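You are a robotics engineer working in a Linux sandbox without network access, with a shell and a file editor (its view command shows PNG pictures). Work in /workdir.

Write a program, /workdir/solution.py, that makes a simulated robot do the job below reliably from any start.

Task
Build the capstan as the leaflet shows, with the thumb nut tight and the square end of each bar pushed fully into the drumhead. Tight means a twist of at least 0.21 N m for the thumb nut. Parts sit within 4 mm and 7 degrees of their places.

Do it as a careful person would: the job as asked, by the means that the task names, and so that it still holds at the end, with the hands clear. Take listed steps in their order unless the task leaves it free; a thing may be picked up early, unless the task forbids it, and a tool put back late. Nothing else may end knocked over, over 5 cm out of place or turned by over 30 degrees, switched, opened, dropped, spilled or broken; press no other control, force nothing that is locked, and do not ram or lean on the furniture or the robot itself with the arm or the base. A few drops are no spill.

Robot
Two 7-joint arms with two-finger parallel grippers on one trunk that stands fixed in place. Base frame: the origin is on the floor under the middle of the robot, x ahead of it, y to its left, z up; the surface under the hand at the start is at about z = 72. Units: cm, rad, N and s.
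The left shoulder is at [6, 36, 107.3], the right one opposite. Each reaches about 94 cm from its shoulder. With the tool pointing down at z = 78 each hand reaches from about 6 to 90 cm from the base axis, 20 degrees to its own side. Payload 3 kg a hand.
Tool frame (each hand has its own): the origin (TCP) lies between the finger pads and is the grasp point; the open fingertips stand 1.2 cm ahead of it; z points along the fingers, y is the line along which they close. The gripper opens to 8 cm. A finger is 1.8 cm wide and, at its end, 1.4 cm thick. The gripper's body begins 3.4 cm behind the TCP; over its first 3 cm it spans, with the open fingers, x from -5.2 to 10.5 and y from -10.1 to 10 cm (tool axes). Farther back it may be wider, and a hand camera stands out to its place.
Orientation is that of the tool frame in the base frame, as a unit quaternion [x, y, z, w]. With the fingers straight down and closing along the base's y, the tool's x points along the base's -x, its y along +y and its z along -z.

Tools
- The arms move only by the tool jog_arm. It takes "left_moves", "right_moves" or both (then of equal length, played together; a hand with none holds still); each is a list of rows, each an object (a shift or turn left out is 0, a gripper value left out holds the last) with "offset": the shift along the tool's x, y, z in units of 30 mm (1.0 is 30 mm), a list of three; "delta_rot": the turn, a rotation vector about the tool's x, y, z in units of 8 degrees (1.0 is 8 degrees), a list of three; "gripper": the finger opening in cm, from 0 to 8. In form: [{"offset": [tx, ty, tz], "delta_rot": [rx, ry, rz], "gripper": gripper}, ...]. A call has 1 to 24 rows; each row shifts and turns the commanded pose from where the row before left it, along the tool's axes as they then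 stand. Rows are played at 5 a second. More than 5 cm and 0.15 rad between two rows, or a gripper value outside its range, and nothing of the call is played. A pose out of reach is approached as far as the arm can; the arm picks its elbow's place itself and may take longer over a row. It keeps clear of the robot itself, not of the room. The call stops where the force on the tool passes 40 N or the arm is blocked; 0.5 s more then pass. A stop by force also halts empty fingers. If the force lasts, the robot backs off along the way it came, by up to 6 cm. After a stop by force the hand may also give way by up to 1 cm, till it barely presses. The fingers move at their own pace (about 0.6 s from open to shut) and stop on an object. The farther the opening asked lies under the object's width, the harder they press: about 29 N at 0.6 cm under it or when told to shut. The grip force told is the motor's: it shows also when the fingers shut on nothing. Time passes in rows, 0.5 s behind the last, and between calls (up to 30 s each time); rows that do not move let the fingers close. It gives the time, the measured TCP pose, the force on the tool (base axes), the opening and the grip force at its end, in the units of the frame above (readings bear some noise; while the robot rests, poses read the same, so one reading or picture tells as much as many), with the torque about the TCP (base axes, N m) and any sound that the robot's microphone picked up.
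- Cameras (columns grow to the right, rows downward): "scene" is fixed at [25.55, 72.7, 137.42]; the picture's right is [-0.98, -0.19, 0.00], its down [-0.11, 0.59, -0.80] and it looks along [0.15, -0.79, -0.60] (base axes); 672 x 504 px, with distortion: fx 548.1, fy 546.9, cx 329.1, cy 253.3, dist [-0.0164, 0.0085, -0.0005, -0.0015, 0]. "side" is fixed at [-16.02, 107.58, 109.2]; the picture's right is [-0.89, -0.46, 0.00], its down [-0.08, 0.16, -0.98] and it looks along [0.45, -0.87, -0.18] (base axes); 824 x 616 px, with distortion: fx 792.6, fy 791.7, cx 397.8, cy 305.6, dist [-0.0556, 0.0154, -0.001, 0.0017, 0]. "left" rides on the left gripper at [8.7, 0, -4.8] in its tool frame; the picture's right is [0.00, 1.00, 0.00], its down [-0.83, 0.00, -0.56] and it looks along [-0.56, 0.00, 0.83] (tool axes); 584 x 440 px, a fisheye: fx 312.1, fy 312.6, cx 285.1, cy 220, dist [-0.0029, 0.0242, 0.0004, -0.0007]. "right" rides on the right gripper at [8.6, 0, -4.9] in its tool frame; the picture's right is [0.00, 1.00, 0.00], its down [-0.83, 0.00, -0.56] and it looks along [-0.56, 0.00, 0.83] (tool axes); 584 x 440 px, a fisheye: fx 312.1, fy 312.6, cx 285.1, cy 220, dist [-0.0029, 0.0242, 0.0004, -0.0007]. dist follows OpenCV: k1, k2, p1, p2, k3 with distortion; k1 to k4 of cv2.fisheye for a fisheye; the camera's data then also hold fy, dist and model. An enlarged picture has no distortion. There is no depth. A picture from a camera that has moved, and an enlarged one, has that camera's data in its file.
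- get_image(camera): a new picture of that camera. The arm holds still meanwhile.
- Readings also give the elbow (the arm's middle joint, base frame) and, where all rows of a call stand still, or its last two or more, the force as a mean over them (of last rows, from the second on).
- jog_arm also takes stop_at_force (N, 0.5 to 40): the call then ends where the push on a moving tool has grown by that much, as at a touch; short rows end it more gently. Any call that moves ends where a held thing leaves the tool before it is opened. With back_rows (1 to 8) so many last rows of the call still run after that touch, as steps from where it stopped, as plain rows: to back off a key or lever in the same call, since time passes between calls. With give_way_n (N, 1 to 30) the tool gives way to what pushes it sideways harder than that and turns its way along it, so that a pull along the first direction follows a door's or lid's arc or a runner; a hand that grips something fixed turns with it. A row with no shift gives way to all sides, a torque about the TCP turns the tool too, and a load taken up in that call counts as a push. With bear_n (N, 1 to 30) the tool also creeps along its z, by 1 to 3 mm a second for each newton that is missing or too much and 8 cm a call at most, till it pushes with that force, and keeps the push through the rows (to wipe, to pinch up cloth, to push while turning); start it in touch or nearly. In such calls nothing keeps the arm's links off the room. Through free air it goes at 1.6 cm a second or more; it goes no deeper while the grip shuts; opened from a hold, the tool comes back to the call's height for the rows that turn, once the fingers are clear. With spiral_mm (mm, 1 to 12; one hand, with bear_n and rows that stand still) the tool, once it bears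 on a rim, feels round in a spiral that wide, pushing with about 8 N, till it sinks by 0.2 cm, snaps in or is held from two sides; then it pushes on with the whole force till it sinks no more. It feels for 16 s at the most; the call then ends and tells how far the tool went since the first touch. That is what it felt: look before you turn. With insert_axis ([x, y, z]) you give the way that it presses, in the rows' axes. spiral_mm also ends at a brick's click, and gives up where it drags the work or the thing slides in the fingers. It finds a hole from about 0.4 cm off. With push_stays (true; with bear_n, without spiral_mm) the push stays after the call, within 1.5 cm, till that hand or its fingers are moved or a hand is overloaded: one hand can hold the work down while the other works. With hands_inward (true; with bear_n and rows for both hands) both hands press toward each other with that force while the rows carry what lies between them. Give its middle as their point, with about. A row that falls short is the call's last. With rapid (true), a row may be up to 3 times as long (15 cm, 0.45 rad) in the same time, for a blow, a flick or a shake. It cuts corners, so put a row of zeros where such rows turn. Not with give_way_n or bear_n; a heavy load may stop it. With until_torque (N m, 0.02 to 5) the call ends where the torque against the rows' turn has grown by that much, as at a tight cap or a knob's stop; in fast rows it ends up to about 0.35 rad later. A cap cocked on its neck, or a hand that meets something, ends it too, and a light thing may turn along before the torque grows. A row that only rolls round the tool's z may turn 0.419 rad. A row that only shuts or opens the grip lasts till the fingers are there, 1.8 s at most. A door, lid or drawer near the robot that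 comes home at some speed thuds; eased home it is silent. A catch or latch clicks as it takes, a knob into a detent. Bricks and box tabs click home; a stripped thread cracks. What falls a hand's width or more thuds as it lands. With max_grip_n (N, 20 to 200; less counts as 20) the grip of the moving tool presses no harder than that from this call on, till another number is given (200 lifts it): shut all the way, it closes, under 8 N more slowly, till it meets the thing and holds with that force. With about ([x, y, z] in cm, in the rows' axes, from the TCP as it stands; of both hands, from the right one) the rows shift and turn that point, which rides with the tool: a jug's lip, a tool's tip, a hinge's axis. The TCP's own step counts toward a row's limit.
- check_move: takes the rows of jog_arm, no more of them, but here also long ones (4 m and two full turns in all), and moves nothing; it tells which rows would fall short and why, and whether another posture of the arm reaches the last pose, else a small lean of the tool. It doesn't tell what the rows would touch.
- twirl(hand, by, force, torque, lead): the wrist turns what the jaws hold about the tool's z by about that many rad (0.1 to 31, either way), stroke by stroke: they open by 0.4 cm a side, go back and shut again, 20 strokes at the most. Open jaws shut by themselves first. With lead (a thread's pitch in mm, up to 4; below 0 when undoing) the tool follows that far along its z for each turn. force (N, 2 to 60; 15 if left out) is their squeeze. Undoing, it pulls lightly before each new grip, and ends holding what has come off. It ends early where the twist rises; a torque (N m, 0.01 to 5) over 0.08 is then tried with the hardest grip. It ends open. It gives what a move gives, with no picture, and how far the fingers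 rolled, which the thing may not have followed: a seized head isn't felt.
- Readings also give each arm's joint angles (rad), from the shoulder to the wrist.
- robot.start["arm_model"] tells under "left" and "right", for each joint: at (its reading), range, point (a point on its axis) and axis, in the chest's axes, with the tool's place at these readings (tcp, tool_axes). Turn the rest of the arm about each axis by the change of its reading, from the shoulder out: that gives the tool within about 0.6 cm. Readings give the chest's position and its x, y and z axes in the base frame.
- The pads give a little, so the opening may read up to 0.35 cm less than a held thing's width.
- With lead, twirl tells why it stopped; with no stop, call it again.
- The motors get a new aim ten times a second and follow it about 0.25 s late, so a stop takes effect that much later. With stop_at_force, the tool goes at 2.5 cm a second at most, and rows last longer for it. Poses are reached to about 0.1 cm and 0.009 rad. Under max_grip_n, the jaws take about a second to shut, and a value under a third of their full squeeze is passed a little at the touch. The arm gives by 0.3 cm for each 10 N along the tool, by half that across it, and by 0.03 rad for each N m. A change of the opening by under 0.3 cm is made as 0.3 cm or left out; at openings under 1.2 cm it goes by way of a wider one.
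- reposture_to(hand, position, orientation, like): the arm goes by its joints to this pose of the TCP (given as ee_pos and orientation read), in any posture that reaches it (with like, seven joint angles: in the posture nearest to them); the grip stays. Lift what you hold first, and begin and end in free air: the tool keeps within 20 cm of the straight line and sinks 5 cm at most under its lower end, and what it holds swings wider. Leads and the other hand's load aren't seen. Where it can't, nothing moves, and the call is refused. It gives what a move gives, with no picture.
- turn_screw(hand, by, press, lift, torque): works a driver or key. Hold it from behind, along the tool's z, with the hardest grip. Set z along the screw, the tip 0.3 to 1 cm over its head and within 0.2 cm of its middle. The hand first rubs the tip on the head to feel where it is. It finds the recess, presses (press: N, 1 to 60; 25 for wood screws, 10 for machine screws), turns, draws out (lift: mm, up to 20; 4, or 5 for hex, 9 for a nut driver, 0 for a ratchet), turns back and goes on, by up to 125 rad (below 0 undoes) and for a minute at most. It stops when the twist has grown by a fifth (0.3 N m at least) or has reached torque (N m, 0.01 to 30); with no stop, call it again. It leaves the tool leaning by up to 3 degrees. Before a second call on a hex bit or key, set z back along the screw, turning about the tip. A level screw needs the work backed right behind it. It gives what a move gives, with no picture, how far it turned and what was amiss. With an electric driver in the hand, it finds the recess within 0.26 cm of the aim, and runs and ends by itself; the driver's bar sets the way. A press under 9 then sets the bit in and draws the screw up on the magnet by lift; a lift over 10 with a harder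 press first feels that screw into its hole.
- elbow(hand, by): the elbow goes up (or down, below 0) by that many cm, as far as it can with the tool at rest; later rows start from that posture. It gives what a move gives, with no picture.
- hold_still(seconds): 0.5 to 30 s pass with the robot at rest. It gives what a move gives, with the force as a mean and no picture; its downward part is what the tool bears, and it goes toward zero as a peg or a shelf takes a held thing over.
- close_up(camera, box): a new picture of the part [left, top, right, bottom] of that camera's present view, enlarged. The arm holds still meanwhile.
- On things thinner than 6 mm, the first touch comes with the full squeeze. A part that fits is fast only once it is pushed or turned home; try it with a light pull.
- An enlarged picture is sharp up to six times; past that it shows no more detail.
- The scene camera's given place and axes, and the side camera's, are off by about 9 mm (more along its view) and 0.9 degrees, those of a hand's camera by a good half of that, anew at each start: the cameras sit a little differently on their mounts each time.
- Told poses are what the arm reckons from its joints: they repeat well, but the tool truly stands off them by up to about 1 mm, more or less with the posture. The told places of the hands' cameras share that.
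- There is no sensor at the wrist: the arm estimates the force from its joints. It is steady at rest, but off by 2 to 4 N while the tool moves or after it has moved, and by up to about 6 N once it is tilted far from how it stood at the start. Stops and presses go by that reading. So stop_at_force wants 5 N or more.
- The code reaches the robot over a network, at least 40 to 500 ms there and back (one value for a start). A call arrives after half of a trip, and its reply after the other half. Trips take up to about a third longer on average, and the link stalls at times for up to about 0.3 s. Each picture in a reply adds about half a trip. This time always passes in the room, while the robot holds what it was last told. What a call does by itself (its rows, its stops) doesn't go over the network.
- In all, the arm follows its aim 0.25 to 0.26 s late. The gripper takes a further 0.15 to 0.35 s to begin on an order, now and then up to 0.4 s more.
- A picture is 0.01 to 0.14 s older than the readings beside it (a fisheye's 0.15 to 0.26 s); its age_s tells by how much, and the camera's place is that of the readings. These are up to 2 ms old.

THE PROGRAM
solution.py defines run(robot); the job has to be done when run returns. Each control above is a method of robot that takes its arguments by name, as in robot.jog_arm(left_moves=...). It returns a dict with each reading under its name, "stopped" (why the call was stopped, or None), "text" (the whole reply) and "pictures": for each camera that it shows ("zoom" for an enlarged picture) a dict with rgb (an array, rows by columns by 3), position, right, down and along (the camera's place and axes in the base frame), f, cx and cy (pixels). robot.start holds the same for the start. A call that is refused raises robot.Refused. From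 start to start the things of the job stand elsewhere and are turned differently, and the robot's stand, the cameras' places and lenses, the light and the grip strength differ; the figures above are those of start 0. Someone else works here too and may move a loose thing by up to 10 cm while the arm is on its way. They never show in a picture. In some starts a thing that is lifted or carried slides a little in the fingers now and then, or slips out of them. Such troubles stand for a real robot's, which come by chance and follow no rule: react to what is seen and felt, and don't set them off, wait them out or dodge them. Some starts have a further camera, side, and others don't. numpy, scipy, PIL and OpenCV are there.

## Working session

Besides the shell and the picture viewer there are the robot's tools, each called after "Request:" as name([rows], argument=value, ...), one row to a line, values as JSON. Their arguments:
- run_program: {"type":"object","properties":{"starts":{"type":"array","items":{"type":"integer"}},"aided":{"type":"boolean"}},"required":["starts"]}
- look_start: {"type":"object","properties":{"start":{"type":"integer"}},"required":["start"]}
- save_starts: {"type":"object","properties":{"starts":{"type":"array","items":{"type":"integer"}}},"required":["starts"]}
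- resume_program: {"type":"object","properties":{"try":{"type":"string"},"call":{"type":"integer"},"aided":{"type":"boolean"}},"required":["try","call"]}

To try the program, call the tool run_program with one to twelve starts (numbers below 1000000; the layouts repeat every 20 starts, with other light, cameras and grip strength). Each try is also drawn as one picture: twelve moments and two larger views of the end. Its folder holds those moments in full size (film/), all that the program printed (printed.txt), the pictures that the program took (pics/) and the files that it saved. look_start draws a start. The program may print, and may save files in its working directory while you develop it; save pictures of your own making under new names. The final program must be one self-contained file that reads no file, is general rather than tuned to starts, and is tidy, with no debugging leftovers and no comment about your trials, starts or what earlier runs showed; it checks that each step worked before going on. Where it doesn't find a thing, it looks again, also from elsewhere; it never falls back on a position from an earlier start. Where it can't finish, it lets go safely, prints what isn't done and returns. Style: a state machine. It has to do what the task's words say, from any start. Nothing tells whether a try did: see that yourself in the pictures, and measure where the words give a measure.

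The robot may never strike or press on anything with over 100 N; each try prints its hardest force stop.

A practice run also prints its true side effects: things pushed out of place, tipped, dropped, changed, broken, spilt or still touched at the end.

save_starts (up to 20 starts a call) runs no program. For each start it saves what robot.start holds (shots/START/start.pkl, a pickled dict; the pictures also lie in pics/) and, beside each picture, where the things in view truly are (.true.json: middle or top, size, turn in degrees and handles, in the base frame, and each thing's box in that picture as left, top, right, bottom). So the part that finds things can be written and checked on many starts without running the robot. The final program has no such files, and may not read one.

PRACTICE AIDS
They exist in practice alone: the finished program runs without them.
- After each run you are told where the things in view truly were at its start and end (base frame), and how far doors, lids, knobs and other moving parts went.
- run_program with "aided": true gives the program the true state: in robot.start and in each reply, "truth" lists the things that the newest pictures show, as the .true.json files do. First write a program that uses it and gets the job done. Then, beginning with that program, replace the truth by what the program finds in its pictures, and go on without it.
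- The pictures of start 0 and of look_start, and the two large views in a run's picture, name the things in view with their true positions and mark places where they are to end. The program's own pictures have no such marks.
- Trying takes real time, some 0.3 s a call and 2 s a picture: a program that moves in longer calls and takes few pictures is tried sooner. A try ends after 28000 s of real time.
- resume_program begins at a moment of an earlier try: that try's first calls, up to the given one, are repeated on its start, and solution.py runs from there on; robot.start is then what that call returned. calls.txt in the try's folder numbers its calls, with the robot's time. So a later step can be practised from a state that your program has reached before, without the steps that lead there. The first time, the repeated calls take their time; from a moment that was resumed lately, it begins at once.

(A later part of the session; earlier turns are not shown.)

Request:
run_program(starts=[3,4,5,8,13,19])

```text
start 3: the program ran to its end; ended at 322 s after 196 calls; force stops 0; side effects: none; picture: runs/026_start3/film.png
truly, at the start (base frame, cm): capstan whelp middle [60.5, 23.5, 75.8], turned -90.0 degrees; capstan whelp middle [60.5, 29.0, 75.8], turned -90.0 degrees; capstan whelp middle [54.5, 23.5, 75.8], turned -90.0 degrees; capstan whelp middle [54.5, 29.0, 75.8], turned -90.0 degrees; capstan whelp middle [48.5, 23.5, 75.8], turned -90.0 degrees; capstan whelp middle [48.5, 29.0, 75.8], turned -90.0 degrees; drumhead middle [35.8, 27.2, 74.5], turned 41.0 degrees; capstan bar middle [61.5, -19.0, 74.1], turned -90.0 degrees; capstan bar middle [57.3, -19.0, 74.1], turned -90.0 degrees; capstan bar middle [53.1, -19.0, 74.1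], turned -90.0 degrees; capstan bar middle [48.9, -19.0, 74.1], turned -90.0 degrees; capstan bar middle [44.7, -19.0, 74.1], turned -90.0 degrees; capstan bar middle [40.5, -19.0, 74.1], turned -90.0 degrees; thumb nut middle [42.7, 17.5, 73.8], turned 128.0 degrees; capstan barrel middle [54.0, 5.0, 78.7], turned -90.0 degrees; capstan board middle [51.0, 5.0, 72.9], turned -90.0 degrees
truly, at the end (base frame, cm): capstan whelp middle [56.6, 3.5, 77.4], turned -30.0 degrees; capstan whelp middle [54.0, 2.1, 77.4], turned -90.0 degrees; capstan whelp middle [51.5, 3.5, 77.4], turned -150.0 degrees; capstan whelp middle [56.5, 6.4, 77.4], turned 30.0 degrees; capstan whelp middle [51.5, 6.5, 77.4], turned 150.0 degrees; capstan whelp middle [54.0, 7.9, 77.4], turned 90.0 degrees; drumhead middle [35.8, 27.2, 74.5], turned 41.0 degrees; capstan bar middle [61.5, -19.0, 74.1], turned -90.0 degrees; capstan bar middle [57.3, -19.0, 74.1], turned -90.0 degrees; capstan bar middle [53.1, -19.0, 74.1], turned -90.0 degrees; capstan bar middle [48.9, -19.0, 74.1], turned -90.0 degrees; capstan bar middle [44.7, -19.0, 74.1], turned -90.0 degrees; capstan bar middle [40.5, -19.0, 74.1], turned -90.0 degrees; thumb nut middle [42.7, 17.5, 73.8], turned 128.0 degrees
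.] M[-0.23  0.    0.03] w0.75 j[28 25 1 127 11 25 -71] 
above [ 0.03 -0.03  1.51]
    t303.0 l jog_a 8 {'stop_at_force': 10} p[53.96  8.06 80.33] a[-90.   -0.6  -6.4] F[-1.  5.  4.] M[-0.46 -0.08  0.  ] w0.75 j[28 27 2 127 12 24 -71] 
felt [0.   0.02 0.05]
    t304.4 l jog_a 2  p[53.99  8.09 80.23] a[-90.   -0.6  -6.4] F[-0.  3.  2.] M[-0.44 -0.09  0.01] w1.35 j[28 27 2 127 12 23 -72] 
    t305.9 l jog_a 4  p[54.    8.28 82.7 ] a[-90.   -0.6  -6.4] F[-0.  2. -2.] M[-0.26 -0.1  -0.26] w1.35 j[28 24 2 128 12 26 -71] 
    t307.6 l jog_a 2  p[53.97  8.63 85.65] a[-90.   -0.6  -6.4] F[-1.  2.  1.] M[-0.1  -0.33 -0.19] w4.35 j[28 20 2 129 11 30 -70] 
  look v052 left zoom
  fit#91 BARREL [52] share 0.75 at [53.96  5.01 72.9 ] d [-0.03 -0.01  0.  ] [ 0. -0.  0.]
  fit#92 WHELP [52] share 0.76 at [53.95  6.85 74.53] d [0.01 0.01 0.04] [0.  0.  0.1]
CHECK whelp 1 0.7647058823529411 [0.01 0.01 0.04 0.   0.   0.  ]
STATE 307.6 call 184 real 364 cpu 26
CHOSE drumhead 90 left [35.85 27.34 74.55]
    t309.9 l jog_a 2  p[53.95  8.6  89.14] a[-90.   -0.6  -6.4] F[-2.  3.  1.] M[-0.42 -0.24 -0.1 ] w7.95 j[28 15 1 129 10 34 -69] 
    t312.4 l repos 0  p[38.13 27.24 90.39] a[-16.   -0.1  24.9] F[ 0. -0. -1.] M[ 0.   -0.2  -0.15] w7.95 j[16 -6 0 150 0 60 -1] 
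  look v053 left zoom
    t314.9 l repos 0  p[36.6  29.54 90.42] a[59.1  0.1 25.2] F[0. 2. 1.] M[-0.31 -0.32 -0.16] w7.95 j[4 -15 -1 163 30 49 39] 
  look v054 left zoom
  fit#93 DRUMHEAD [53, 54] share 0.96 at [35.77 27.19 72.91] d [-0.08 -0.15  0.01] [ 0.2 -0.  -0.3]
  fit#94 DRUMHEAD [53, 54] share 0.96 at [35.77 27.19 72.92] d [ 0.4   0.05 -0.76] [  0.1 -11.   -0.1]
  fit#95 DRUMHEAD [53, 54] share 0.96 at [35.77 27.19 72.92] d [ 0.45  0.08 -0.75] [ -0.  -11.1   0.3]
  fit#96 DRUMHEAD [53, 54] share 0.96 at [35.77 27.19 72.92] d [ 0.51  0.07 -0.74] [ -0.2 -11.1   0.4]
holes 0.0 0.0
measured 0.9616858237547893 [35.77 27.19 72.91] 135.41763809476717 [-0. -0.  1.] False
way 0.4044882066877024 right [0.   0.   3.6  2.22 2.22 0.  ] None
    t319.2 l repos 0  p[ 34.01  36.04 105.96] a[-0.2  0.1 -0.3] F[0. 2. 1.] M[-0.24 -0.08 -0.27] w7.95 j[0 -51 0 164 0 68 0] 
    t320.4 r jog_a 2  p[ 34.01 -35.99 106.01] a[-0.   0.   0.1] F[0. 1. 1.] M[ 0.02 -0.03 -0.38] w7.71 j[0 -51 0 163 0 68 0] 
GRASP: reposture_to was refused: it found no way there; nothing moved
  look v055 right wide
RECOVER: jog_arm was refused: 8.71 is not a number from 0 to 8
  look v056 right wide
RECOVER: jog_arm was refused: 8.71 is not a number from 0 to 8

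start 4: the program ran to its end; ended at 340 s after 213 calls; force stops 0; side effects: none; picture: runs/026_start4/film.png
truly, at the start (base frame, cm): capstan whelp middle [55.5, 18.5, 75.8], turned -90.0 degrees; capstan whelp middle [55.5, 24.0, 75.8], turned -90.0 degrees; capstan whelp middle [49.5, 18.5, 75.8], turned -90.0 degrees; capstan whelp middle [49.5, 24.0, 75.8], turned -90.0 degrees; capstan whelp middle [43.5, 18.5, 75.8], turned -90.0 degrees; capstan whelp middle [43.5, 24.0, 75.8], turned -90.0 degrees; drumhead middle [28.9, 3.1, 74.5], turned -72.0 degrees; capstan bar middle [56.5, -24.0, 74.1], turned -90.0 degrees; capstan bar middle [52.3, -24.0, 74.1], turned -90.0 degrees; capstan bar middle [48.1, -24.0, 74.1], turned -90.0 degrees; capstan bar middle [43.9, -24.0, 74.1], turned -90.0 degrees; capstan bar middle [39.7, -24.0, 74.1], turned -90.0 degrees; capstan bar middle [35.5, -24.0, 74.1], turned -90.0 degrees; thumb nut middle [42.4, 10.5, 73.8], turned 167.0 degrees; capstan barrel middle [49.0, 0.0, 78.7], turned -90.0 degrees; capstan leaflet middle [75.6, -8.2, 85.3], turned -90.0 degrees
truly, at the end (base frame, cm): capstan whelp middle [46.5, -1.4, 77.4], turned -150.0 degrees; capstan whelp middle [51.5, 1.5, 77.4], turned 30.0 degrees; capstan whelp middle [49.0, 2.9, 77.4], turned 90.0 degrees; capstan whelp middle [51.5, -1.4, 77.4], turned -30.0 degrees; capstan whelp middle [49.0, -2.9, 77.4], turned -90.0 degrees; capstan whelp middle [46.5, 1.5, 77.4], turned 150.0 degrees; drumhead middle [28.9, 3.1, 74.5], turned -72.0 degrees; capstan bar middle [56.5, -24.0, 74.1], turned -90.0 degrees; capstan bar middle [52.3, -24.0, 74.1], turned -90.0 degrees; capstan bar middle [48.1, -24.0, 74.1], turned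 -90.0 degrees; capstan bar middle [43.9, -24.0, 74.1], turned -90.0 degrees; capstan bar middle [39.7, -24.0, 74.1], turned -90.0 degrees; capstan bar middle [35.5, -24.0, 74.1], turned -90.0 degrees; thumb nut middle [42.4, 10.5, 73.8], turned 167.0 degrees; capstan board middle [46.0, 0.0, 72.9], turned -90.0 degrees; capstan barrel middle [49.0, 0.0, 78.7], turned -90.0 degrees
07 -0.07  0.07]
    t315.0 l jog_a 2  p[51.52  1.42 80.32] a[-150.2   -0.6   -5.5] F[-0.  0. -1.] M[ 0.15 -0.1  -0.05] w1.43 j[34 30 2 120 7 33 -120] 
    t316.5 l jog_a 4  p[51.73  1.61 82.8 ] a[-150.2   -0.6   -5.5] F[-2.  0. -1.] M[-0.05 -0.16  0.08] w1.43 j[34 27 2 120 6 36 -120] 
    t317.6 l jog_a 2  p[52.01  1.65 85.83] a[-150.3   -0.7   -5.6] F[-1.  0. -0.] M[ 0.05 -0.2  -0.06] w4.45 j[33 24 3 120 6 39 -119] 
  look v052 left zoom
  fit#91 BARREL [52] share 0.75 at [48.97  0.02 72.91] d [-0.01  0.02  0.  ] [ 0.1 -0.1 -0.1]
  fit#92 WHELP [52] share 0.82 at [50.56  0.94 74.5 ] d [ 0.01  0.   -0.  ] [0.  0.2 0.2]
CHECK whelp 6 0.8157894736842105 [ 0.01  0.   -0.    0.    0.    0.  ]
STATE 317.6 call 201 real 377 cpu 28
CHOSE drumhead 90 left [29.01  3.3  74.55]
    t319.2 l jog_a 2  p[51.98  1.73 89.11] a[-150.2   -0.6   -5.5] F[-2.  1. -1.] M[-0.12 -0.11 -0.03] w7.99 j[33 20 3 120 6 43 -119] 
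    t322.9 l repos 0  p[26.95  5.08 89.2 ] a[-55.   -0.1   7.8] F[-1.  0.  0.] M[ 0.12  0.03 -0.04] w7.99 j[49 -6 7 156 1 39 0] 
    t324.0 l jog_a 2  p[26.97  5.05 88.96] a[-54.5  -0.    8.4] F[-1.  0.  1.] M[ 0.1  -0.12 -0.09] w7.99 j[49 -6 7 155 1 39 0] 
  look v053 left zoom
    t325.5 l jog_a 2  p[26.98  5.08 89.18] a[-54.5  -0.2   8.3] F[-2.  0.  1.] M[ 0.12 -0.13 -0.09] w7.99 j[49 -6 7 155 2 39 0] 
    t328.7 l repos 0  p[23.1   0.44 89.18] a[20.3 -0.1 -8.1] F[1. 0. 1.] M[ 0.05  0.1  -0.02] w7.99 j[58 -6 8 157 -15 29 99] 
    t329.8 l jog_a 2  p[23.11  0.43 87.69] a[20.2  0.1 -8.1] F[-1.  0.  1.] M[ 0.07 -0.04 -0.16] w7.99 j[57 -3 8 157 -17 27 101] 
  look v054 left zoom
  fit#93 DRUMHEAD [53, 54] share 0.86 at [29.21  3.08 72.85] d [ 0.2  -0.08 -0.05] [ -0.  -11.2   0.2]
  fit#94 DRUMHEAD [53, 54] share 0.86 at [29.21  3.08 72.85] d [0.17 0.14 0.64] [-0.   0.2  0.5]
  fit#95 DRUMHEAD [53, 54] share 0.86 at [29.21  3.08 72.85] d [0.15 0.14 0.36] [ 8.  -2.8 -3.4]
  fit#96 DRUMHEAD [53, 54] share 0.87 at [29.21  3.08 72.85] d [-0.07 -0.06 -0.07] [-8.  -2.8  2.6]
  fit#97 DRUMHEAD [53, 54] share 0.88 at [28.79  3.1  75.01] d [-0.38  0.2  -0.01] [-0.1 11.1  0.8]
holes 11.25 0.024431761380558536
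measured 0.8756613756613757 [28.79  3.1  75.01] -12.246046326682443 [ 0.19 -0.   -0.98] False
way 1000.0 left [ 0.    0.    3.6   0.81 -3.03 -0.  ] None
GRASP: the drumhead cannot be taken as it lies
  look v055 left wide
RECOVER: jog_arm was refused: 8.99 is not a number from 0 to 8
  look v056 left wide
RECOVER: jog_arm was refused: 8.99 is not a number from 0 to 8

start 5: the program ran to its end; ended at 478 s after 293 calls; force stops 0; side effects: none; picture: runs/026_start5/film.png
truly, at the start (base frame, cm): capstan whelp middle [65.5, 28.5, 75.8], turned -90.0 degrees; capstan whelp middle [65.5, 34.0, 75.8], turned -90.0 degrees; capstan whelp middle [59.5, 28.5, 75.8], turned -90.0 degrees; capstan whelp middle [59.5, 34.0, 75.8], turned -90.0 degrees; capstan whelp middle [53.5, 28.5, 75.8], turned -90.0 degrees; capstan whelp middle [53.5, 34.0, 75.8], turned -90.0 degrees; drumhead middle [46.4, 11.0, 74.5], turned -86.0 degrees; capstan bar middle [66.5, -14.0, 74.1], turned -90.0 degrees; capstan bar middle [62.3, -14.0, 74.1], turned -90.0 degrees; capstan bar middle [58.1, -14.0, 74.1], turned -90.0 degrees; capstan bar middle [53.9, -14.0, 74.1], turned -90.0 degrees; capstan bar middle [49.7, -14.0, 74.1], turned -90.0 degrees; capstan bar middle [45.5, -14.0, 74.1], turned -90.0 degrees; thumb nut middle [38.3, 21.8, 73.2], turned -85.0 degrees; capstan barrel middle [59.0, 10.0, 78.7], turned -90.0 degrees; capstan board middle [56.0, 10.0, 72.9], turned -90.0 degrees
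truly, at the end (base frame, cm): capstan whelp middle [56.5, 8.6, 77.4], turned -150.0 degrees; capstan whelp middle [59.0, 12.9, 77.4], turned 90.0 degrees; capstan whelp middle [59.0, 7.1, 77.4], turned -90.0 degrees; capstan whelp middle [61.6, 8.5, 77.4], turned -30.0 degrees; capstan whelp middle [56.5, 11.5, 77.4], turned 150.0 degrees; capstan whelp middle [61.6, 11.5, 77.4], turned 30.0 degrees; drumhead middle [59.0, 10.0, 82.1], turned -30.0 degrees; capstan bar middle [66.5, -14.0, 74.1], turned -90.0 degrees; capstan bar middle [62.3, -14.0, 74.1], turned -90.0 degrees; capstan bar middle [58.1, -14.0, 74.1], turned -90.0 degrees; capstan bar middle [53.9, -14.0, 74.1], turned -90.0 degrees; capstan bar middle [49.7, -14.0, 74.1], turned -90.0 degrees; capstan bar middle [45.5, -14.0, 74.1], turned -90.0 degrees; thumb nut middle [38.3, 21.8, 73.2], turned -85.0 degrees
]
  fit#171 NUT [95, 96] share 0.32 at [38.07 22.24 72.17] d [0.01 0.09 0.05] [ 1.1 -1.6 -0.9]
  fit#172 NUT [95, 96] share 0.26 at [37.93 21.39 72.16] d [-0.17 -0.04 -0.31] [ 1.7  1.3 -0.5]
  fit#173 NUT [95, 96] share 0.29 at [37.82 21.8  72.19] d [-0.15 -0.16 -0.06] [ 1.  -2.6  0.3]
  fit#174 NUT [95, 96] share 0.19 at [38.44 21.83 72.04] d [-0.1  -0.19  0.15] [-0.1  0.4  5.4]
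no thumb nut at [38.95 21.8  74.3 ]
STATE 456.5 call 283 real 533 cpu 55
    t460.5 l repos 0  p[ 55.94  29.   105.97] a[-0.1 -0.2 25. ] F[-0. -0. -0.] M[ 0.2   0.03 -0.14] w8.01 j[9 9 -2 107 3 90 6] 
    t463.3 r repos 0  p[ 55.93  -9.01 106.  ] a[-0.   0.  24.8] F[ 2. -2. -1.] M[ 0.17  0.08 -0.11] w8.01 j[24 18 1 94 10 91 23] 
  look v097 left wide
  look v098 right wide
drumhead []
whelp []
bar [([49.8, -14.1, 73.3], -90, 1.0), ([54.1, -14.0, 73.3], 90, 1.0), ([45.5, -14.0, 73.3], -90, 1.0), ([58.2, -14.0, 73.3], 90, 1.0), ([62.7, -14.0, 73.3], -90, 1.0), ([67.0, -14.0, 73.3], -90, 1.0)]
thumb nut [([38.9, 22.0, 74.3], 150, 0.0)]
STATE 463.3 call 287 real 540 cpu 57
    t467.6 r repos 0  p[ 34.01 -35.99 106.  ] a[0.1 0.2 0.2] F[1. 2. 2.] M[-0.11  0.16  0.06] w8.01 j[0 -51 0 163 0 68 0] 
CHOSE thumb nut 90 left [38.94 21.98 74.3 ]
    t470.1 l repos 0  p[35.73 23.46 90.81] a[-23.1  -0.1   7.9] F[ 1. -1.  0.] M[0.35 0.34 0.13] w8.01 j[21 -18 2 164 1 42 -1] 
  look v099 left zoom
    t473.6 l repos 0  p[33.98 15.82 89.2 ] a[51.9 -0.1 -8.3] F[ 0.  0. -0.] M[0.2  0.13 0.1 ] w8.01 j[34 -14 3 166 -16 29 103] 
  look v100 left zoom
  fit#175 NUT [99, 100] share 0.15 at [38.86 20.89 73.15] d [-0.16  0.16 -0.13] [-1.2 -3.1  0.4]
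  fit#176 NUT [99, 100] share 0.21 at [39.29 21.72 73.06] d [0.11 0.17 0.09] [-1.4 -1.7 -0.6]
  fit#177 NUT [99, 100] share 0.14 at [37.71 22.6  73.17] d [-0.   -0.18 -0.03] [-0.6  1.1 -1.2]
  fit#178 NUT [99, 100] share 0.34 at [37.75 21.7  72.38] d [ 0.19 -0.1  -0.23] [-0.7 -2.2  1.4]
  fit#179 NUT [99, 100] share 0.19 at [38.34 21.75 74.21] d [-0.03  0.11 -0.  ] [-0.9  0.6 -3.2]
  fit#180 NUT [99, 100] share 0.35 at [37.94 22.11 72.3 ] d [ 0.01 -0.03 -0.03] [ 0.5 -3.1  1.2]
  fit#181 NUT [99, 100] share 0.28 at [38.35 22.29 72.31] d [-0.02  0.02  0.19] [ 0.7 -0.9 -3.7]
  fit#182 NUT [99, 100] share 0.18 at [38.37 21.75 72.17] d [-0.16 -0.04  0.1 ] [ 0.1 -1.   2.3]
no thumb nut at [38.94 21.98 74.3 ]
STATE 473.6 call 292 real 548 cpu 58
    t477.7 l repos 0  p[ 33.99  35.98 106.02] a[ 0.1 -0.  -0.1] F[ 1. -1. -2.] M[0.35 0.16 0.06] w8.01 j[0 -51 0 163 0 68 0]

start 8: the program ran to its end; ended at 368 s after 201 calls; force stops 0; side effects: none; picture: runs/026_start8/film.png
truly, at the start (base frame, cm): capstan whelp middle [55.5, 23.5, 75.8], turned -90.0 degrees; capstan whelp middle [55.5, 29.0, 75.8], turned -90.0 degrees; capstan whelp middle [49.5, 23.5, 75.8], turned -90.0 degrees; capstan whelp middle [49.5, 29.0, 75.8], turned -90.0 degrees; capstan whelp middle [43.5, 23.5, 75.8], turned -90.0 degrees; capstan whelp middle [43.5, 29.0, 75.8], turned -90.0 degrees; drumhead middle [32.6, 33.3, 74.5], turned -6.0 degrees; capstan bar middle [56.5, -19.0, 74.1], turned -90.0 degrees; capstan bar middle [52.3, -19.0, 74.1], turned -90.0 degrees; capstan bar middle [48.1, -19.0, 74.1], turned -90.0 degrees; capstan bar middle [43.9, -19.0, 74.1], turned -90.0 degrees; capstan bar middle [39.7, -19.0, 74.1], turned -90.0 degrees; capstan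 bar middle [35.5, -19.0, 74.1], turned -90.0 degrees; thumb nut middle [43.0, 34.0, 73.8], turned -90.0 degrees; capstan leaflet middle [77.1, 0.9, 85.3], turned -96.0 degrees; capstan barrel middle [49.0, 5.0, 78.7], turned -90.0 degrees
truly, at the end (base frame, cm): capstan whelp middle [49.0, 7.9, 77.4], turned 90.0 degrees; capstan whelp middle [46.5, 6.4, 77.4], turned 150.0 degrees; capstan whelp middle [51.6, 3.5, 77.4], turned -30.0 degrees; capstan whelp middle [46.5, 3.5, 77.4], turned -150.0 degrees; capstan whelp middle [49.0, 2.1, 77.4], turned -90.0 degrees; capstan whelp middle [51.6, 6.5, 77.4], turned 30.0 degrees; drumhead middle [32.6, 33.3, 74.5], turned -6.0 degrees; capstan bar middle [56.5, -19.0, 74.1], turned -90.0 degrees; capstan bar middle [52.3, -19.0, 74.1], turned -90.0 degrees; capstan bar middle [48.1, -19.0, 74.1], turned -90.0 degrees; capstan bar middle [43.9, -19.0, 74.1], turned -90.0 degrees; capstan bar middle [39.7, -19.0, 74.1], turned -90.0 degrees; capstan bar middle [35.5, -19.0, 74.1], turned -90.0 degrees; thumb nut middle [43.0, 34.0, 73.8], turned -90.0 degrees
 9 {'stop_at_force': 10} p[49.1   1.94 80.33] a[90.  -0.2 -5.7] F[-0.  2.  4.] M[-0.18  0.01 -0.08] w0.75 j[39 29 2 124 8 23 -57] 
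felt [0.05 0.03 0.08]
    t346.4 r jog_a 2  p[49.1   1.97 80.21] a[90.  -0.2 -5.7] F[0. 2. 3.] M[-0.19  0.05 -0.01] w1.35 j[39 29 2 124 8 23 -57] 
    t348.1 r jog_a 4  p[49.12  1.71 82.73] a[90.  -0.2 -5.7] F[ 1.  2. -1.] M[-0.23 -0.04 -0.01] w1.35 j[39 26 2 125 8 26 -56] 
    t349.5 r jog_a 2  p[49.05  1.39 85.67] a[90.  -0.3 -5.7] F[2. 2. 0.] M[-0.22  0.28 -0.11] w4.37 j[39 21 2 126 8 29 -56] 
  look v056 right zoom
  fit#92 BARREL [56] share 0.73 at [49.07  4.93 72.88] d [-0.01 -0.    0.  ] [0.  0.1 0. ]
  fit#93 WHELP [56] share 0.74 at [49.09  3.09 74.5 ] d [0.01 0.02 0.02] [0.1 0.1 0.2]
CHECK whelp 4 0.74 [0.01 0.02 0.02 0.   0.   0.  ]
STATE 349.5 call 188 real 406 cpu 31
    t351.5 r jog_a 2  p[49.09  1.45 89.21] a[90.  -0.2 -5.7] F[ 1. -0. -0.] M[ 0.07  0.06 -0.06] w4.37 j[39 17 2 126 7 33 -55] 
    t354.5 r repos 0  p[ 33.99 -35.98 105.99] a[-0.   0.1  0.1] F[ 2.  1. -0.] M[-0.04  0.12 -0.07] w4.37 j[0 -51 0 163 0 68 0] 
CHOSE drumhead 90 left [32.74 33.53 74.55]
    t356.9 l repos 0  p[34.98 33.65 89.53] a[-5.1  0.1 25. ] F[ 2.  1. -0.] M[-0.21  0.15  0.26] w8.01 j[3 -11 2 158 0 58 -1] 
  look v057 left zoom
    t359.3 l repos 0  p[33.88 35.41 89.57] a[50.  -0.1 25. ] F[-1.  0.  0.] M[ 0.03 -0.16  0.12] w8.01 j[-6 -17 -1 165 21 52 27] 
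  look v058 left zoom
  fit#94 DRUMHEAD [57, 58] share 0.97 at [32.58 33.29 72.91] d [-0.16 -0.1   0.01] [ 0.1 -0.2  0.1]
  fit#95 DRUMHEAD [57, 58] share 0.97 at [32.58 33.29 72.92] d [ 0.44 -0.1  -0.75] [  0.1 -11.2  -0.1]
  fit#96 DRUMHEAD [57, 58] share 0.97 at [32.58 33.29 72.92] d [ 0.38 -0.06 -0.77] [ -0.2 -11.1   0.6]
  fit#97 DRUMHEAD [57, 58] share 0.97 at [32.58 33.29 72.91] d [ 0.36  0.16 -0.77] [ -0.2 -11.    0.2]
holes 0.0 0.0
measured 0.972396486825596 [32.58 33.29 72.92] 0.09112018655158301 [-0. -0.  1.] False
way 0.7764174928600298 right [ 0.    0.    3.6   2.22 -2.22 -0.  ] None
    t364.1 l repos 0  p[ 33.97  36.04 105.99] a[-0.2  0.1 -0.2] F[-1.  3. -1.] M[-0.29 -0.19 -0.03] w8.01 j[0 -52 0 164 0 68 0] 
    t365.9 r jog_a 2  p[ 34.03 -36.01 105.98] a[0.1 0.  0.2] F[ 1.  1. -1.] M[-0.06  0.15 -0.07] w7.67 j[0 -51 0 163 0 68 0] 
GRASP: reposture_to was refused: it found no way there; nothing moved
  look v059 right wide
RECOVER: jog_arm was refused: 8.67 is not a number from 0 to 8
  look v060 right wide
RECOVER: jog_arm was refused: 8.67 is not a number from 0 to 8

start 13: the program ran to its end; ended at 885 s after 433 calls; force stops 0; side effects: none; picture: runs/026_start13/film.png
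truly, at the start (base frame, cm): capstan whelp middle [75.5, 23.5, 75.8], turned -90.0 degrees; capstan whelp middle [75.5, 29.0, 75.8], turned -90.0 degrees; capstan whelp middle [69.5, 23.5, 75.8], turned -90.0 degrees; capstan whelp middle [69.5, 29.0, 75.8], turned -90.0 degrees; capstan whelp middle [63.5, 23.5, 75.8], turned -90.0 degrees; capstan whelp middle [63.5, 29.0, 75.8], turned -90.0 degrees; drumhead middle [53.8, 28.9, 74.5], turned 140.0 degrees; capstan bar middle [76.5, -19.0, 74.1], turned -90.0 degrees; capstan bar middle [72.3, -19.0, 74.1], turned -90.0 degrees; capstan bar middle [68.1, -19.0, 74.1], turned -90.0 degrees; capstan bar middle [63.9, -19.0, 74.1], turned -90.0 degrees; capstan bar middle [59.7, -19.0, 74.1], turned -90.0 degrees; capstan bar middle [55.5, -19.0, 74.1], turned -90.0 degrees; thumb nut middle [61.2, 15.9, 73.8], turned 59.0 degrees; capstan barrel middle [69.0, 5.0, 78.7], turned -90.0 degrees; capstan board middle [66.0, 5.0, 72.9], turned -90.0 degrees
truly, at the end (base frame, cm): capstan whelp middle [71.5, 3.6, 77.4], turned -30.0 degrees; capstan whelp middle [68.9, 2.2, 77.4], turned -90.0 degrees; capstan whelp middle [69.0, 8.0, 77.4], turned 90.0 degrees; capstan whelp middle [71.5, 6.6, 77.4], turned 30.0 degrees; capstan whelp middle [66.4, 3.6, 77.4], turned -150.0 degrees; capstan whelp middle [66.4, 6.5, 77.4], turned 150.0 degrees; drumhead middle [68.9, 5.1, 82.1], turned 150.0 degrees; capstan bar middle [69.0, -2.1, 81.6], turned -89.0 degrees; capstan bar middle [75.2, 1.5, 81.6], turned -30.0 degrees; capstan bar middle [62.7, 1.5, 81.6], turned -150.0 degrees; capstan bar middle [62.7, 8.7, 81.6], turned 150.0 degrees; capstan bar middle [75.2, 8.7, 81.6], turned 30.0 degrees; capstan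 bar middle [68.9, 12.3, 81.6], turned 90.0 degrees; thumb nut middle [69.0, 5.1, 84.7], turned 50.0 degrees
[81.6  0.  -0.2] F[ 2. -0.  2.] M[0.13 0.28 0.03] w0.74 j[71 46 -34 82 28 60 113] 
    t859.3 l repos 0  p[ 57.03 -13.81  90.61] a[71.7 -0.2 -0.1] F[ 4. -2. -0.] M[ 0.23  0.53 -0.19] w0.74 j[49 39 -6 86 4 55 114] 
    t860.8 l repos 0  p[58.47 -9.67 90.55] a[49.7  0.   0. ] F[2. 1. 0.] M[ 0.01  0.2  -0.04] w0.74 j[41 36 0 91 0 53 91] 
    t863.0 l repos 0  p[61.23 -1.67 90.58] a[3.7 0.  0. ] F[ 3. -2.  1.] M[0.19 0.34 0.11] w0.74 j[34 31 1 99 0 50 38] 
    t866.3 l repos 0  p[66.8  14.47 89.47] a[-89.6   0.3   7.9] F[2. 1. 1.] M[-0.01  0.06  0.07] w0.74 j[19 30 3 103 -11 50 -61] 
  look v100 left zoom
  fit#172 BAR [100] share 0.72 at [66.82 10.68 88.79] d [0.03 0.03 0.04] [ 0.  -0.6 -0.1]
hold seen [ 0.11  0.01  0.01  0.   -0.01 -0.  ]
  look v101 left zoom
  fit#173 BARREL [101] share 0.76 at [69.08  5.21 72.92] d [ 0.02 -0.01  0.02] [-0.  0. -0.]
  fit#174 DRUMHEAD [101] share 0.95 at [69.03  5.23 80.55] d [0.01 0.03 0.03] [-0. -0.  0.]
holes -0.25 0.14238338372236486
    t869.5 l jog_a 7  p[69.01 13.83 82.39] a[-89.4   0.2   7.8] F[ 2. -1. -1.] M[0.11 0.36 0.13] w0.74 j[20 41 1 96 -11 46 -61] 
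before [ 2.8  -0.01 -0.06]
    t873.4 l jog_a 15 {'stop_at_force': 6} p[68.99 11.21 82.41] a[-90.1   0.4   7.5] F[ 2.  3. -1.] M[-0.09  0.45 -0.06] w0.74 j[21 42 1 94 -11 47 -60] stopped in row 15 (left hand): TOUCH
pushed [ 0.18  0.05 -0.03]
    t874.5 l jog_a 2 {'stop_at_force': 8} p[68.98 11.21 82.4 ] a[-89.4   0.2   7.5] F[ 1.  8. -2.] M[ 0.06  0.42 -0.14] w0.74 j[21 42 1 94 -11 47 -59] 
pushed [ 0.18  0.02 -0.03]
    t876.5 l jog_a 2  p[68.98 11.21 82.41] a[-89.4   0.2   7.5] F[ 3.  1. -1.] M[ 0.04  0.41 -0.13] w1.74 j[21 42 1 94 -11 47 -59] 
    t878.0 l jog_a 4  p[69.06 10.58 84.95] a[-89.4   0.2   7.5] F[ 2. -0. -1.] M[ 0.26  0.43 -0.1 ] w1.74 j[22 40 2 93 -10 50 -59] 
    t879.7 l jog_a 2  p[69.05 10.17 87.93] a[-89.4   0.2   7.5] F[ 2. -1. -1.] M[0.24 0.3  0.06] w4.74 j[22 37 2 93 -10 53 -59] 
  look v102 left zoom
  fit#175 BARREL [102] share 0.78 at [69.07  5.17 72.91] d [-0.04  0.01 -0.01] [-0.   0.   0.1]
  fit#176 BAR [102] share 0.86 at [69.02  7.19 81.73] d [ 0.   -0.01 -0.02] [0.1 0.8 0.1]
CHECK bar 1 0.8586956521739131 [ 0.   -0.01 -0.02  0.    0.01  0.  ]
STATE 879.7 call 431 real 1116 cpu 44
    t881.3 l jog_a 2  p[69.02 10.18 89.23] a[-89.4   0.2   7.5] F[ 3. -1. -1.] M[0.1  0.37 0.04] w4.74 j[22 36 2 93 -10 54 -60] 
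    t884.7 l repos 0  p[ 33.97  36.03 106.01] a[-0.  -0.2 -0.1] F[ 4. -2.  1.] M[0.26 0.43 0.07] w4.74 j[0 -51 0 164 0 68 0]

start 19: the program ran to its end; ended at 636 s after 294 calls; force stops 0; side effects: capstan bar1 is still touched; picture: runs/026_start19/film.png
truly, at the start (base frame, cm): capstan whelp middle [75.5, 18.5, 75.8], turned -90.0 degrees; capstan whelp middle [75.5, 24.0, 75.8], turned -90.0 degrees; capstan whelp middle [69.5, 18.5, 75.8], turned -90.0 degrees; capstan whelp middle [69.5, 24.0, 75.8], turned -90.0 degrees; capstan whelp middle [63.5, 18.5, 75.8], turned -90.0 degrees; capstan whelp middle [63.5, 24.0, 75.8], turned -90.0 degrees; drumhead middle [48.5, -0.6, 74.4], turned -150.0 degrees; capstan bar middle [76.5, -24.0, 74.1], turned -90.0 degrees; capstan bar middle [72.3, -24.0, 74.1], turned -90.0 degrees; capstan bar middle [68.1, -24.0, 74.1], turned -90.0 degrees; capstan bar middle [63.9, -24.0, 74.1], turned -90.0 degrees; capstan bar middle [59.7, -24.0, 74.1], turned -90.0 degrees; capstan bar middle [55.5, -24.0, 74.1], turned -90.0 degrees; thumb nut middle [47.9, 21.9, 72.9], turned 153.0 degrees; capstan barrel middle [69.0, 0.0, 78.7], turned -90.0 degrees; capstan board middle [66.0, 0.0, 72.9], turned -90.0 degrees
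truly, at the end (base frame, cm): capstan whelp middle [66.5, -1.2, 77.4], turned -151.0 degrees; capstan whelp middle [69.1, 3.0, 77.4], turned 89.0 degrees; capstan whelp middle [69.0, -2.7, 77.4], turned -91.0 degrees; capstan whelp middle [66.6, 1.6, 77.4], turned 149.0 degrees; capstan whelp middle [71.5, -1.4, 77.4], turned -31.0 degrees; capstan whelp middle [71.6, 1.5, 77.4], turned 29.0 degrees; drumhead middle [69.0, 0.1, 82.1], turned 145.0 degrees; capstan bar middle [76.6, -24.1, 74.1], turned -90.0 degrees; capstan bar middle [60.5, -3.9, 81.7], turned -155.0 degrees; capstan bar middle [68.5, -7.0, 81.6], turned -95.0 degrees; capstan bar middle [64.0, -24.1, 74.1], turned -90.0 degrees; capstan bar middle [59.8, -24.1, 74.1], turned -90.0 degrees; capstan bar middle [55.6, -24.1, 74.1], turned -90.0 degrees; thumb nut middle [69.0, 0.2, 84.7], turned 132.0 degrees; capstan barrel middle [69.0, 0.2, 78.7], turned -91.0 degrees; capstan board middle [66.2, -0.1, 72.9], turned -90.0 degrees
 3.14 -0.    0.  ] None
    t612.5 r jog_a 2  p[ 69.77 -17.68  89.18] a[-64.9   0.   -8. ] F[ 1. -0.  1.] M[ 0.09 -0.03  0.02] w4.3 j[18 32 -1 102 -10 46 89] 
    t617.4 r repos 0  p[ 72.39 -22.8   89.11] a[89.8  0.  -0.3] F[ 2. -2.  0.] M[ 0.17  0.05 -0.09] w4.3 j[10 34 1 97 -1 49 -78] 
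    t618.9 r jog_a 4  p[ 72.37 -22.85  77.94] a[90.2 -0.4 -0.6] F[ 1. -1.  0.] M[ 0.16 -0.21  0.12] w4.3 j[11 46 1 96 0 38 -79] 
  look v073 right zoom
  fit#128 BAR [73, 71, 72] share 0.89 at [ 72.42 -18.92  74.13] d [ 0.03  0.02 -0.02] [-0.1 -0.1 -0.1]
  fit#129 BAR [73] share 0.95 at [ 72.43 -18.94  74.13] d [ 0.02  0.02 -0.  ] [ 0. -0. -0.]
    t620.9 r jog_a 2  p[ 72.41 -22.8   76.68] a[89.8  0.1 -0.2] F[-0. -3. -0.] M[ 0.41 -0.12  0.04] w2.21 j[11 47 1 95 0 38 -79] 
    t622.6 r jog_a 5 {'stop_at_force': 10} p[ 72.43 -22.82  74.51] a[89.8  0.1 -0.2] F[ 2. -3. -1.] M[0.2  0.   0.11] w2.21 j[11 50 1 94 0 36 -79] 
hold planned [ 0.03 -0.01 -0.03  0.    0.   -0.  ]
    t623.9 r jog_a 2  p[ 72.42 -22.83  74.52] a[89.8  0.1 -0.2] F[ 2. -3. -1.] M[ 0.22 -0.01  0.1 ] w0.7 j[11 50 1 94 0 36 -79] 
    t625.2 r jog_a 3  p[ 72.45 -22.82  76.5 ] a[89.8  0.1 -0.2] F[ 1. -1. -0.] M[ 0.21 -0.05 -0.04] w0.7 j[11 48 1 95 0 38 -78] 
    t626.7 r jog_a 4  p[ 72.4  -22.88  89.14] a[89.8 -0.1 -0.2] F[ 2. -2.  0.] M[ 0.16 -0.04  0.04] w0.7 j[10 34 2 97 -1 49 -78] 
    t629.4 r repos 0  p[61.95 -6.17 89.2 ] a[28.8  0.4  0.1] F[ 2. -3. -1.] M[0.41 0.07 0.06] w0.7 j[27 27 1 108 0 45 -1] 
  look v074 right zoom
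  fit#130 BAR [74] share 0.58 at [65.33 -4.31 88.79] d [ 0.01  0.   -0.  ] [-0.  -0.4 -0.1]
hold seen [ 0.04 -0.   -0.03  0.   -0.01 -0.  ]
  look v075 right zoom
  fit#131 BARREL [75] share 0.77 at [68.99  0.18 72.9 ] d [0.02 0.01 0.02] [0. 0. 0.]
  fit#132 DRUMHEAD [75] share 0.93 at [68.99  0.18 80.51] d [-0.01  0.01  0.01] [-0. -0. -0.]
holes -3.75 0.16494843140624407
    t632.4 r jog_a 7  p[61.13 -3.57 82.08] a[25.1 -0.2 -0.3] F[ 2. -3.  0.] M[ 0.21 -0.05  0.16] w0.7 j[30 36 0 107 -1 37 6] 
before [ 2.84  0.08 -0.06]
    t634.1 r jog_a 15 {'stop_at_force': 6} p[61.66 -3.31 82.1 ] a[25.1 -0.2 -0.3] F[ 2. -2.  1.] M[0.26 0.1  0.18] w0.7 j[30 36 0 105 -1 38 6] stopped in row 5 (right hand): TOUCH
pushed [ 2.25  0.06 -0.04]
    t635.4 r jog_a 13 {'stop_at_force': 8} p[61.67 -3.3  82.1 ] a[25.1 -0.2 -0.3] F[ 1. -1. -1.] M[ 0.14 -0.07  0.21] w0.7 j[30 36 0 105 -1 38 6] stopped in row 3 (right hand): TOUCH
pushed [ 2.24  0.06 -0.04]
PUSH_BAR: the bar does not go in
  look v076 right wide
```

```bash
cd /workdir && awk '/CHOSE drumhead/,0' runs/026_start19/printed.txt | grep -v "^  look\|repos\|fit#.*\[[0-9]*, [0-9]*\]" | cut -c1-210 | sed 's/ j\[.*\]//' | awk '/holes/{c++} c>=2' | grep -v "jog_a [0-9]*  p" | head -50; echo; awk '/^touch/,/CHECK thumb/' runs/026_start19/printed.txt | grep "jog_a" | cut -c1-120;  awk '/^touch/,/CHECK thumb/' runs/026_start13/printed.txt | grep "jog_a\|twirl" | cut -c1-170
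```

```text
holes 0.0 0.08870458273586934
above [-0.   -0.04  4.37]
    t337.2 r jog_a 22 {'stop_at_force': 10} p[69.06  0.1  85.43] a[-0.1  0.1 -0.1] F[ 1. -0. -0.] M[-0.05  0.16 -0.04] w4.13 stopped in row 20 (right hand): TOUCH
felt [ 0.02 -0.07  1.37]
    t339.0 r jog_a 7 {'stop_at_force': 14} p[69.04  0.1  85.32] a[-0.1  0.1 -0.1] F[ 3. -3.  0.] M[ 0.06  0.26 -0.06] w4.13 stopped in row 6 (right hand): TOUCH
felt [ 0.02 -0.05  1.26]
    t341.7 r jog_a 2 {'bear_n': 12 'spiral_mm': 3 'insert_axis': [0.0 -0.0 1.0]} p[69.02  0.08 84.06] a[ 0.3 -0.  -0.5] F[-1. -2.  0.] M[ 0.11 -0.11  0.05] w4.13 stopped in row 2 (right h
      TEXT right joints allow a turn about the tool's z of: [1.92, -4.538] | the right tool went since the first touch: [-0.07, -0.01, -1.27] | stopped in row 2 (right hand): it sank and bears again, or is held
spiral [-0.01 -0.05 -0.  ]
  fit#101 BARREL [58] share 0.57 at [68.98  0.05 72.88] d [-0.06 -0.02  0.01] [-0.   0.   0.1]
  fit#102 DRUMHEAD [58] share 0.76 at [68.99  0.07 80.49] d [ 0.02 -0.01  0.01] [-0.4  0.  -0.3]
CHECK drumhead 0.7641325536062378 [ 0.02 -0.01  0.01 -0.01  0.   -0.  ]
STATE 345.8 call 208 real 406 cpu 32
CHOSE thumb nut 90 left [48.46 21.75 74.3 ]
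measured 0.5366430260047281 [47.93 21.92 72.01] 2.6889599205521906 [-0.01 -0.    1.  ] False
way 0.3212496460083688 left [0.   0.   1.45 0.41 3.11 0.  ] None
  fit#111 NUT [61, 59, 60] share 0.48 at [47.91 21.93 71.83] d [-0.02  0.   -0.18] [-0.1  0.2  0.1]
  fit#112 NUT [61] share 0.45 at [47.91 21.94 71.82] d [-0.    0.01 -0.  ] [-0.  0.  0.]
    t371.3 l jog_a 5 {'stop_at_force': 10} p[47.9  21.97 73.22] a[-12.3  -0.1  -0.1] F[-1. -1.  3.] M[ 0.06 -0.21  0.14] w4.1 
hold planned [ 0.   -0.03  0.05  0.   -0.    0.  ]
  fit#113 NUT [62] share 0.35 at [71.87 -0.68 87.32] d [ 0.01  0.03 -0.01] [-0.2 -0.5 -0.1]
hold seen [ 0.02  0.    0.04 -0.   -0.01 -0.  ]
  fit#114 BARREL [63] share 0.92 at [69.02  0.04 72.89] d [-0.   -0.03  0.01] [0.  0.  0.1]
above [-0.01  0.04  1.14]
    t384.4 l jog_a 8 {'stop_at_force': 6} p[68.99  0.07 85.79] a[-14.9   0.3   0.4] F[-1.  2.  3.] M[-0.2  -0.13  0.09] w2.67 stopped in row 5 (left hand): TOUCH
touch [0.03 0.01 0.59]
    t439.5 l twirl 0 {'by': 16 'force': 25 'torque': 0.28 'lead': 1.25} p[68.97  0.06 85.45] a[147.4  -0.6  -0.8] F[-1. -0.  2.] M[-0.11 -0.12 -0.03] w4.19 
      TEXT fingers rolled: 16.005 | strokes: 6
twirled [0.03 0.06 0.25]
    t503.9 l twirl 0 {'by': 16 'force': 25 'torque': 0.28 'lead': 1.25} p[68.97  0.08 85.16] a[130.6  -1.   -0.8] F[-0. -0.  2.] M[-0.09 -0.06  0.08] w4.19 
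      TEXT fingers rolled: 16.005 | strokes: 6
twirled [ 0.07  0.05 -0.04]
    t542.3 l twirl 0 {'by': 16 'force': 25 'torque': 0.28 'lead': 1.25} p[69.03  0.08 85.12] a[-147.2   -0.4    0.8] F[-1. -2.  2.] M[ 0.01 -0.24  0.07] w4.18 the twist at the wrist r
      TEXT fingers rolled: 5.62 | strokes: 4 | stopped: the twist at the wrist rose to the torque asked for
twirled [ 0.03 -0.03 -0.08]
  fit#115 BARREL [64] share 0.55 at [69.06  0.15 72.9 ] d [ 0.11 -0.05  0.01] [ 0.  -0.  -1.2]
  fit#116 NUT [64] share 0.46 at [69.14  0.15 83.68] d [-0.01 -0.08 -0.11] [-0.2 -0.5  0.1]
CHECK thumb nut 0.46357615894039733 [-0.01 -0.08 -0.11 -0.   -0.01  0.  ]
STATE 554.5 call 243 real 784 cpu 34
CHOSE bar 4 -91 right [ 68.33 -23.84  73.3 ]
measured 0.8802228412256268 [ 68.24 -18.92  74.13] -90.07527530117783 [-0.   -0.01  1.  ] False
way 0.48621355297287294 right [ 3.9   0.    0.37  3.14 -0.    0.  ] None
  fit#119 BAR [67, 65, 66] share 0.90 at [ 68.23 -18.93  74.12] d [ 0.01 -0.   -0.01] [-0.1 -0.2 -0.1]
  fit#120 BAR [67] share 0.94 at [ 68.23 -18.94  74.12] d [ 0.01 -0.01 -0.  ] [ 0. -0. -0.]
    t580.8 r jog_a 5 {'stop_at_force': 10} p[ 68.24 -22.89  74.48] a[89.8 -0.2 -0.2] F[ 2. -2.  0.] M[0.21 0.08 0.1 ] w2.21 
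hold planned [-0.05 -0.03 -0.01 -0.   -0.   -0.  ]
  fit#121 BAR [68] share 0.85 at [66.76 -5.12 88.84] d [0.03 0.02 0.06] [ 0.  -0.2 -0. ]
hold seen [-0.02 -0.01  0.05 -0.   -0.   -0.  ]
  fit#122 BARREL [69] share 0.89 at [69.03  0.22 72.88] d [ 0.07  0.03 -0.02] [ 0.  -0.  -0.1]
  fit#123 DRUMHEAD [69] share 0.91 at [69.04  0.23 80.49] d [ 0.   -0.    0.01] [-0. -0. -0.]

    t543.8 l jog_a 2  p[68.99  0.24 85.1 ] a[-147.1   -0.4    1. ] F[-5.  3.  3.] M[-0.05 -0.29  0.01] w2.66 j[11 49 24 
    t545.9 l jog_a 7  p[69.03  0.22 85.11] a[-156.1   -0.4    0.7] F[-1.  2.  1.] M[-0.32 -0.11  0.46] w2.67 j[10 50 26 
    t548.0 l jog_a 7  p[68.98  0.14 85.13] a[-166.4   -0.5    0.5] F[-1. -0.  1.] M[-0.14 -0.16  0.28] w2.72 j[9 50 28 8
    t550.1 l jog_a 7  p[69.    0.16 85.13] a[-176.7   -0.7    0.8] F[-2.  2.  4.] M[-0.27 -0.3   0.23] w2.69 j[8 50 29 8
    t551.4 l jog_a 2  p[69.    0.14 85.13] a[-177.    -1.     0.6] F[-1.  1.  2.] M[-0.23 -0.21 -0.05] w4.19 j[8 51 29 8
    t552.9 l jog_a 4  p[69.02  0.05 87.61] a[-177.    -1.     0.5] F[-0.  0.  3.] M[-0.15 -0.09  0.01] w4.19 j[8 49 30 8
    t554.5 l jog_a 2  p[69.01 -0.   90.6 ] a[-177.    -1.     0.6] F[ 1. -0.  3.] M[-0.1   0.11 -0.05] w7.18 j[7 46 31 8
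    t428.5 l twirl 0 {'by': 16 'force': 25 'torque': 0.28 'lead': 1.25} p[69.04  5.11 85.52] a[147.7   0.4   0.3] F[2. 0. 1.] M[0.02 0.22 0.  ] w4.18 j[-4 49 37 89 -34 54
twirled [-0.05  0.03  0.27]
    t489.4 l twirl 0 {'by': 16 'force': 25 'torque': 0.28 'lead': 1.25} p[69.03  5.19 85.23] a[130.7   0.4   0.8] F[ 2. -2.  1.] M[0.27 0.22 0.01] w4.18 j[-6 51 40 89 -37
twirled [ 0.02  0.04 -0.02]
    t524.8 l twirl 0 {'by': 16 'force': 25 'torque': 0.28 'lead': 1.25} p[69.03  5.15 85.14] a[-150.1    0.2   -0.3] F[3. 0. 3.] M[0.04 0.35 0.06] w4.22 j[4 46 27 89 -25 
twirled [ 0.02  0.04 -0.11]
    t526.3 l jog_a 2  p[69.03  5.15 85.14] a[-150.     0.2   -0.3] F[4. 0. 3.] M[-0.09  0.27  0.06] w2.74 j[4 46 27 89 -25 51 -111] 
    t528.5 l jog_a 7  p[69.01  5.14 85.14] a[-159.7    0.1   -0.1] F[4. 1. 2.] M[-0.13  0.39  0.18] w2.77 j[3 46 29 89 -26 52 -119] 
    t530.6 l jog_a 7  p[69.    5.14 85.14] a[-169.7    0.1   -0.1] F[4. 1. 1.] M[0.09 0.37 0.04] w2.74 j[1 47 30 89 -28 52 -128] 
    t532.8 l jog_a 7  p[68.99  5.14 85.15] a[-179.7    0.1   -0.3] F[ 2.  0. -0.] M[0.32 0.38 0.34] w2.74 j[0 48 32 89 -29 53 -138] 
    t534.1 l jog_a 2  p[68.99  5.14 85.15] a[179.8   0.1  -0.3] F[ 3.  0. -0.] M[0.2  0.48 0.02] w4.22 j[0 48 32 89 -29 53 -138] 
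    t535.6 l jog_a 4  p[68.99  5.21 87.6 ] a[179.8   0.1  -0.3] F[ 1. -1. -1.] M[ 0.23  0.16 -0.15] w4.22 j[-1 45 33 89 -28 55 -139] 
    t536.8 l jog_a 2  p[69.    5.18 90.63] a[179.8   0.1  -0.3] F[ 2. -0.  1.] M[0.17 0.28 0.03] w7.22 j[-1 43 35 88 -27 58 -139] 
```

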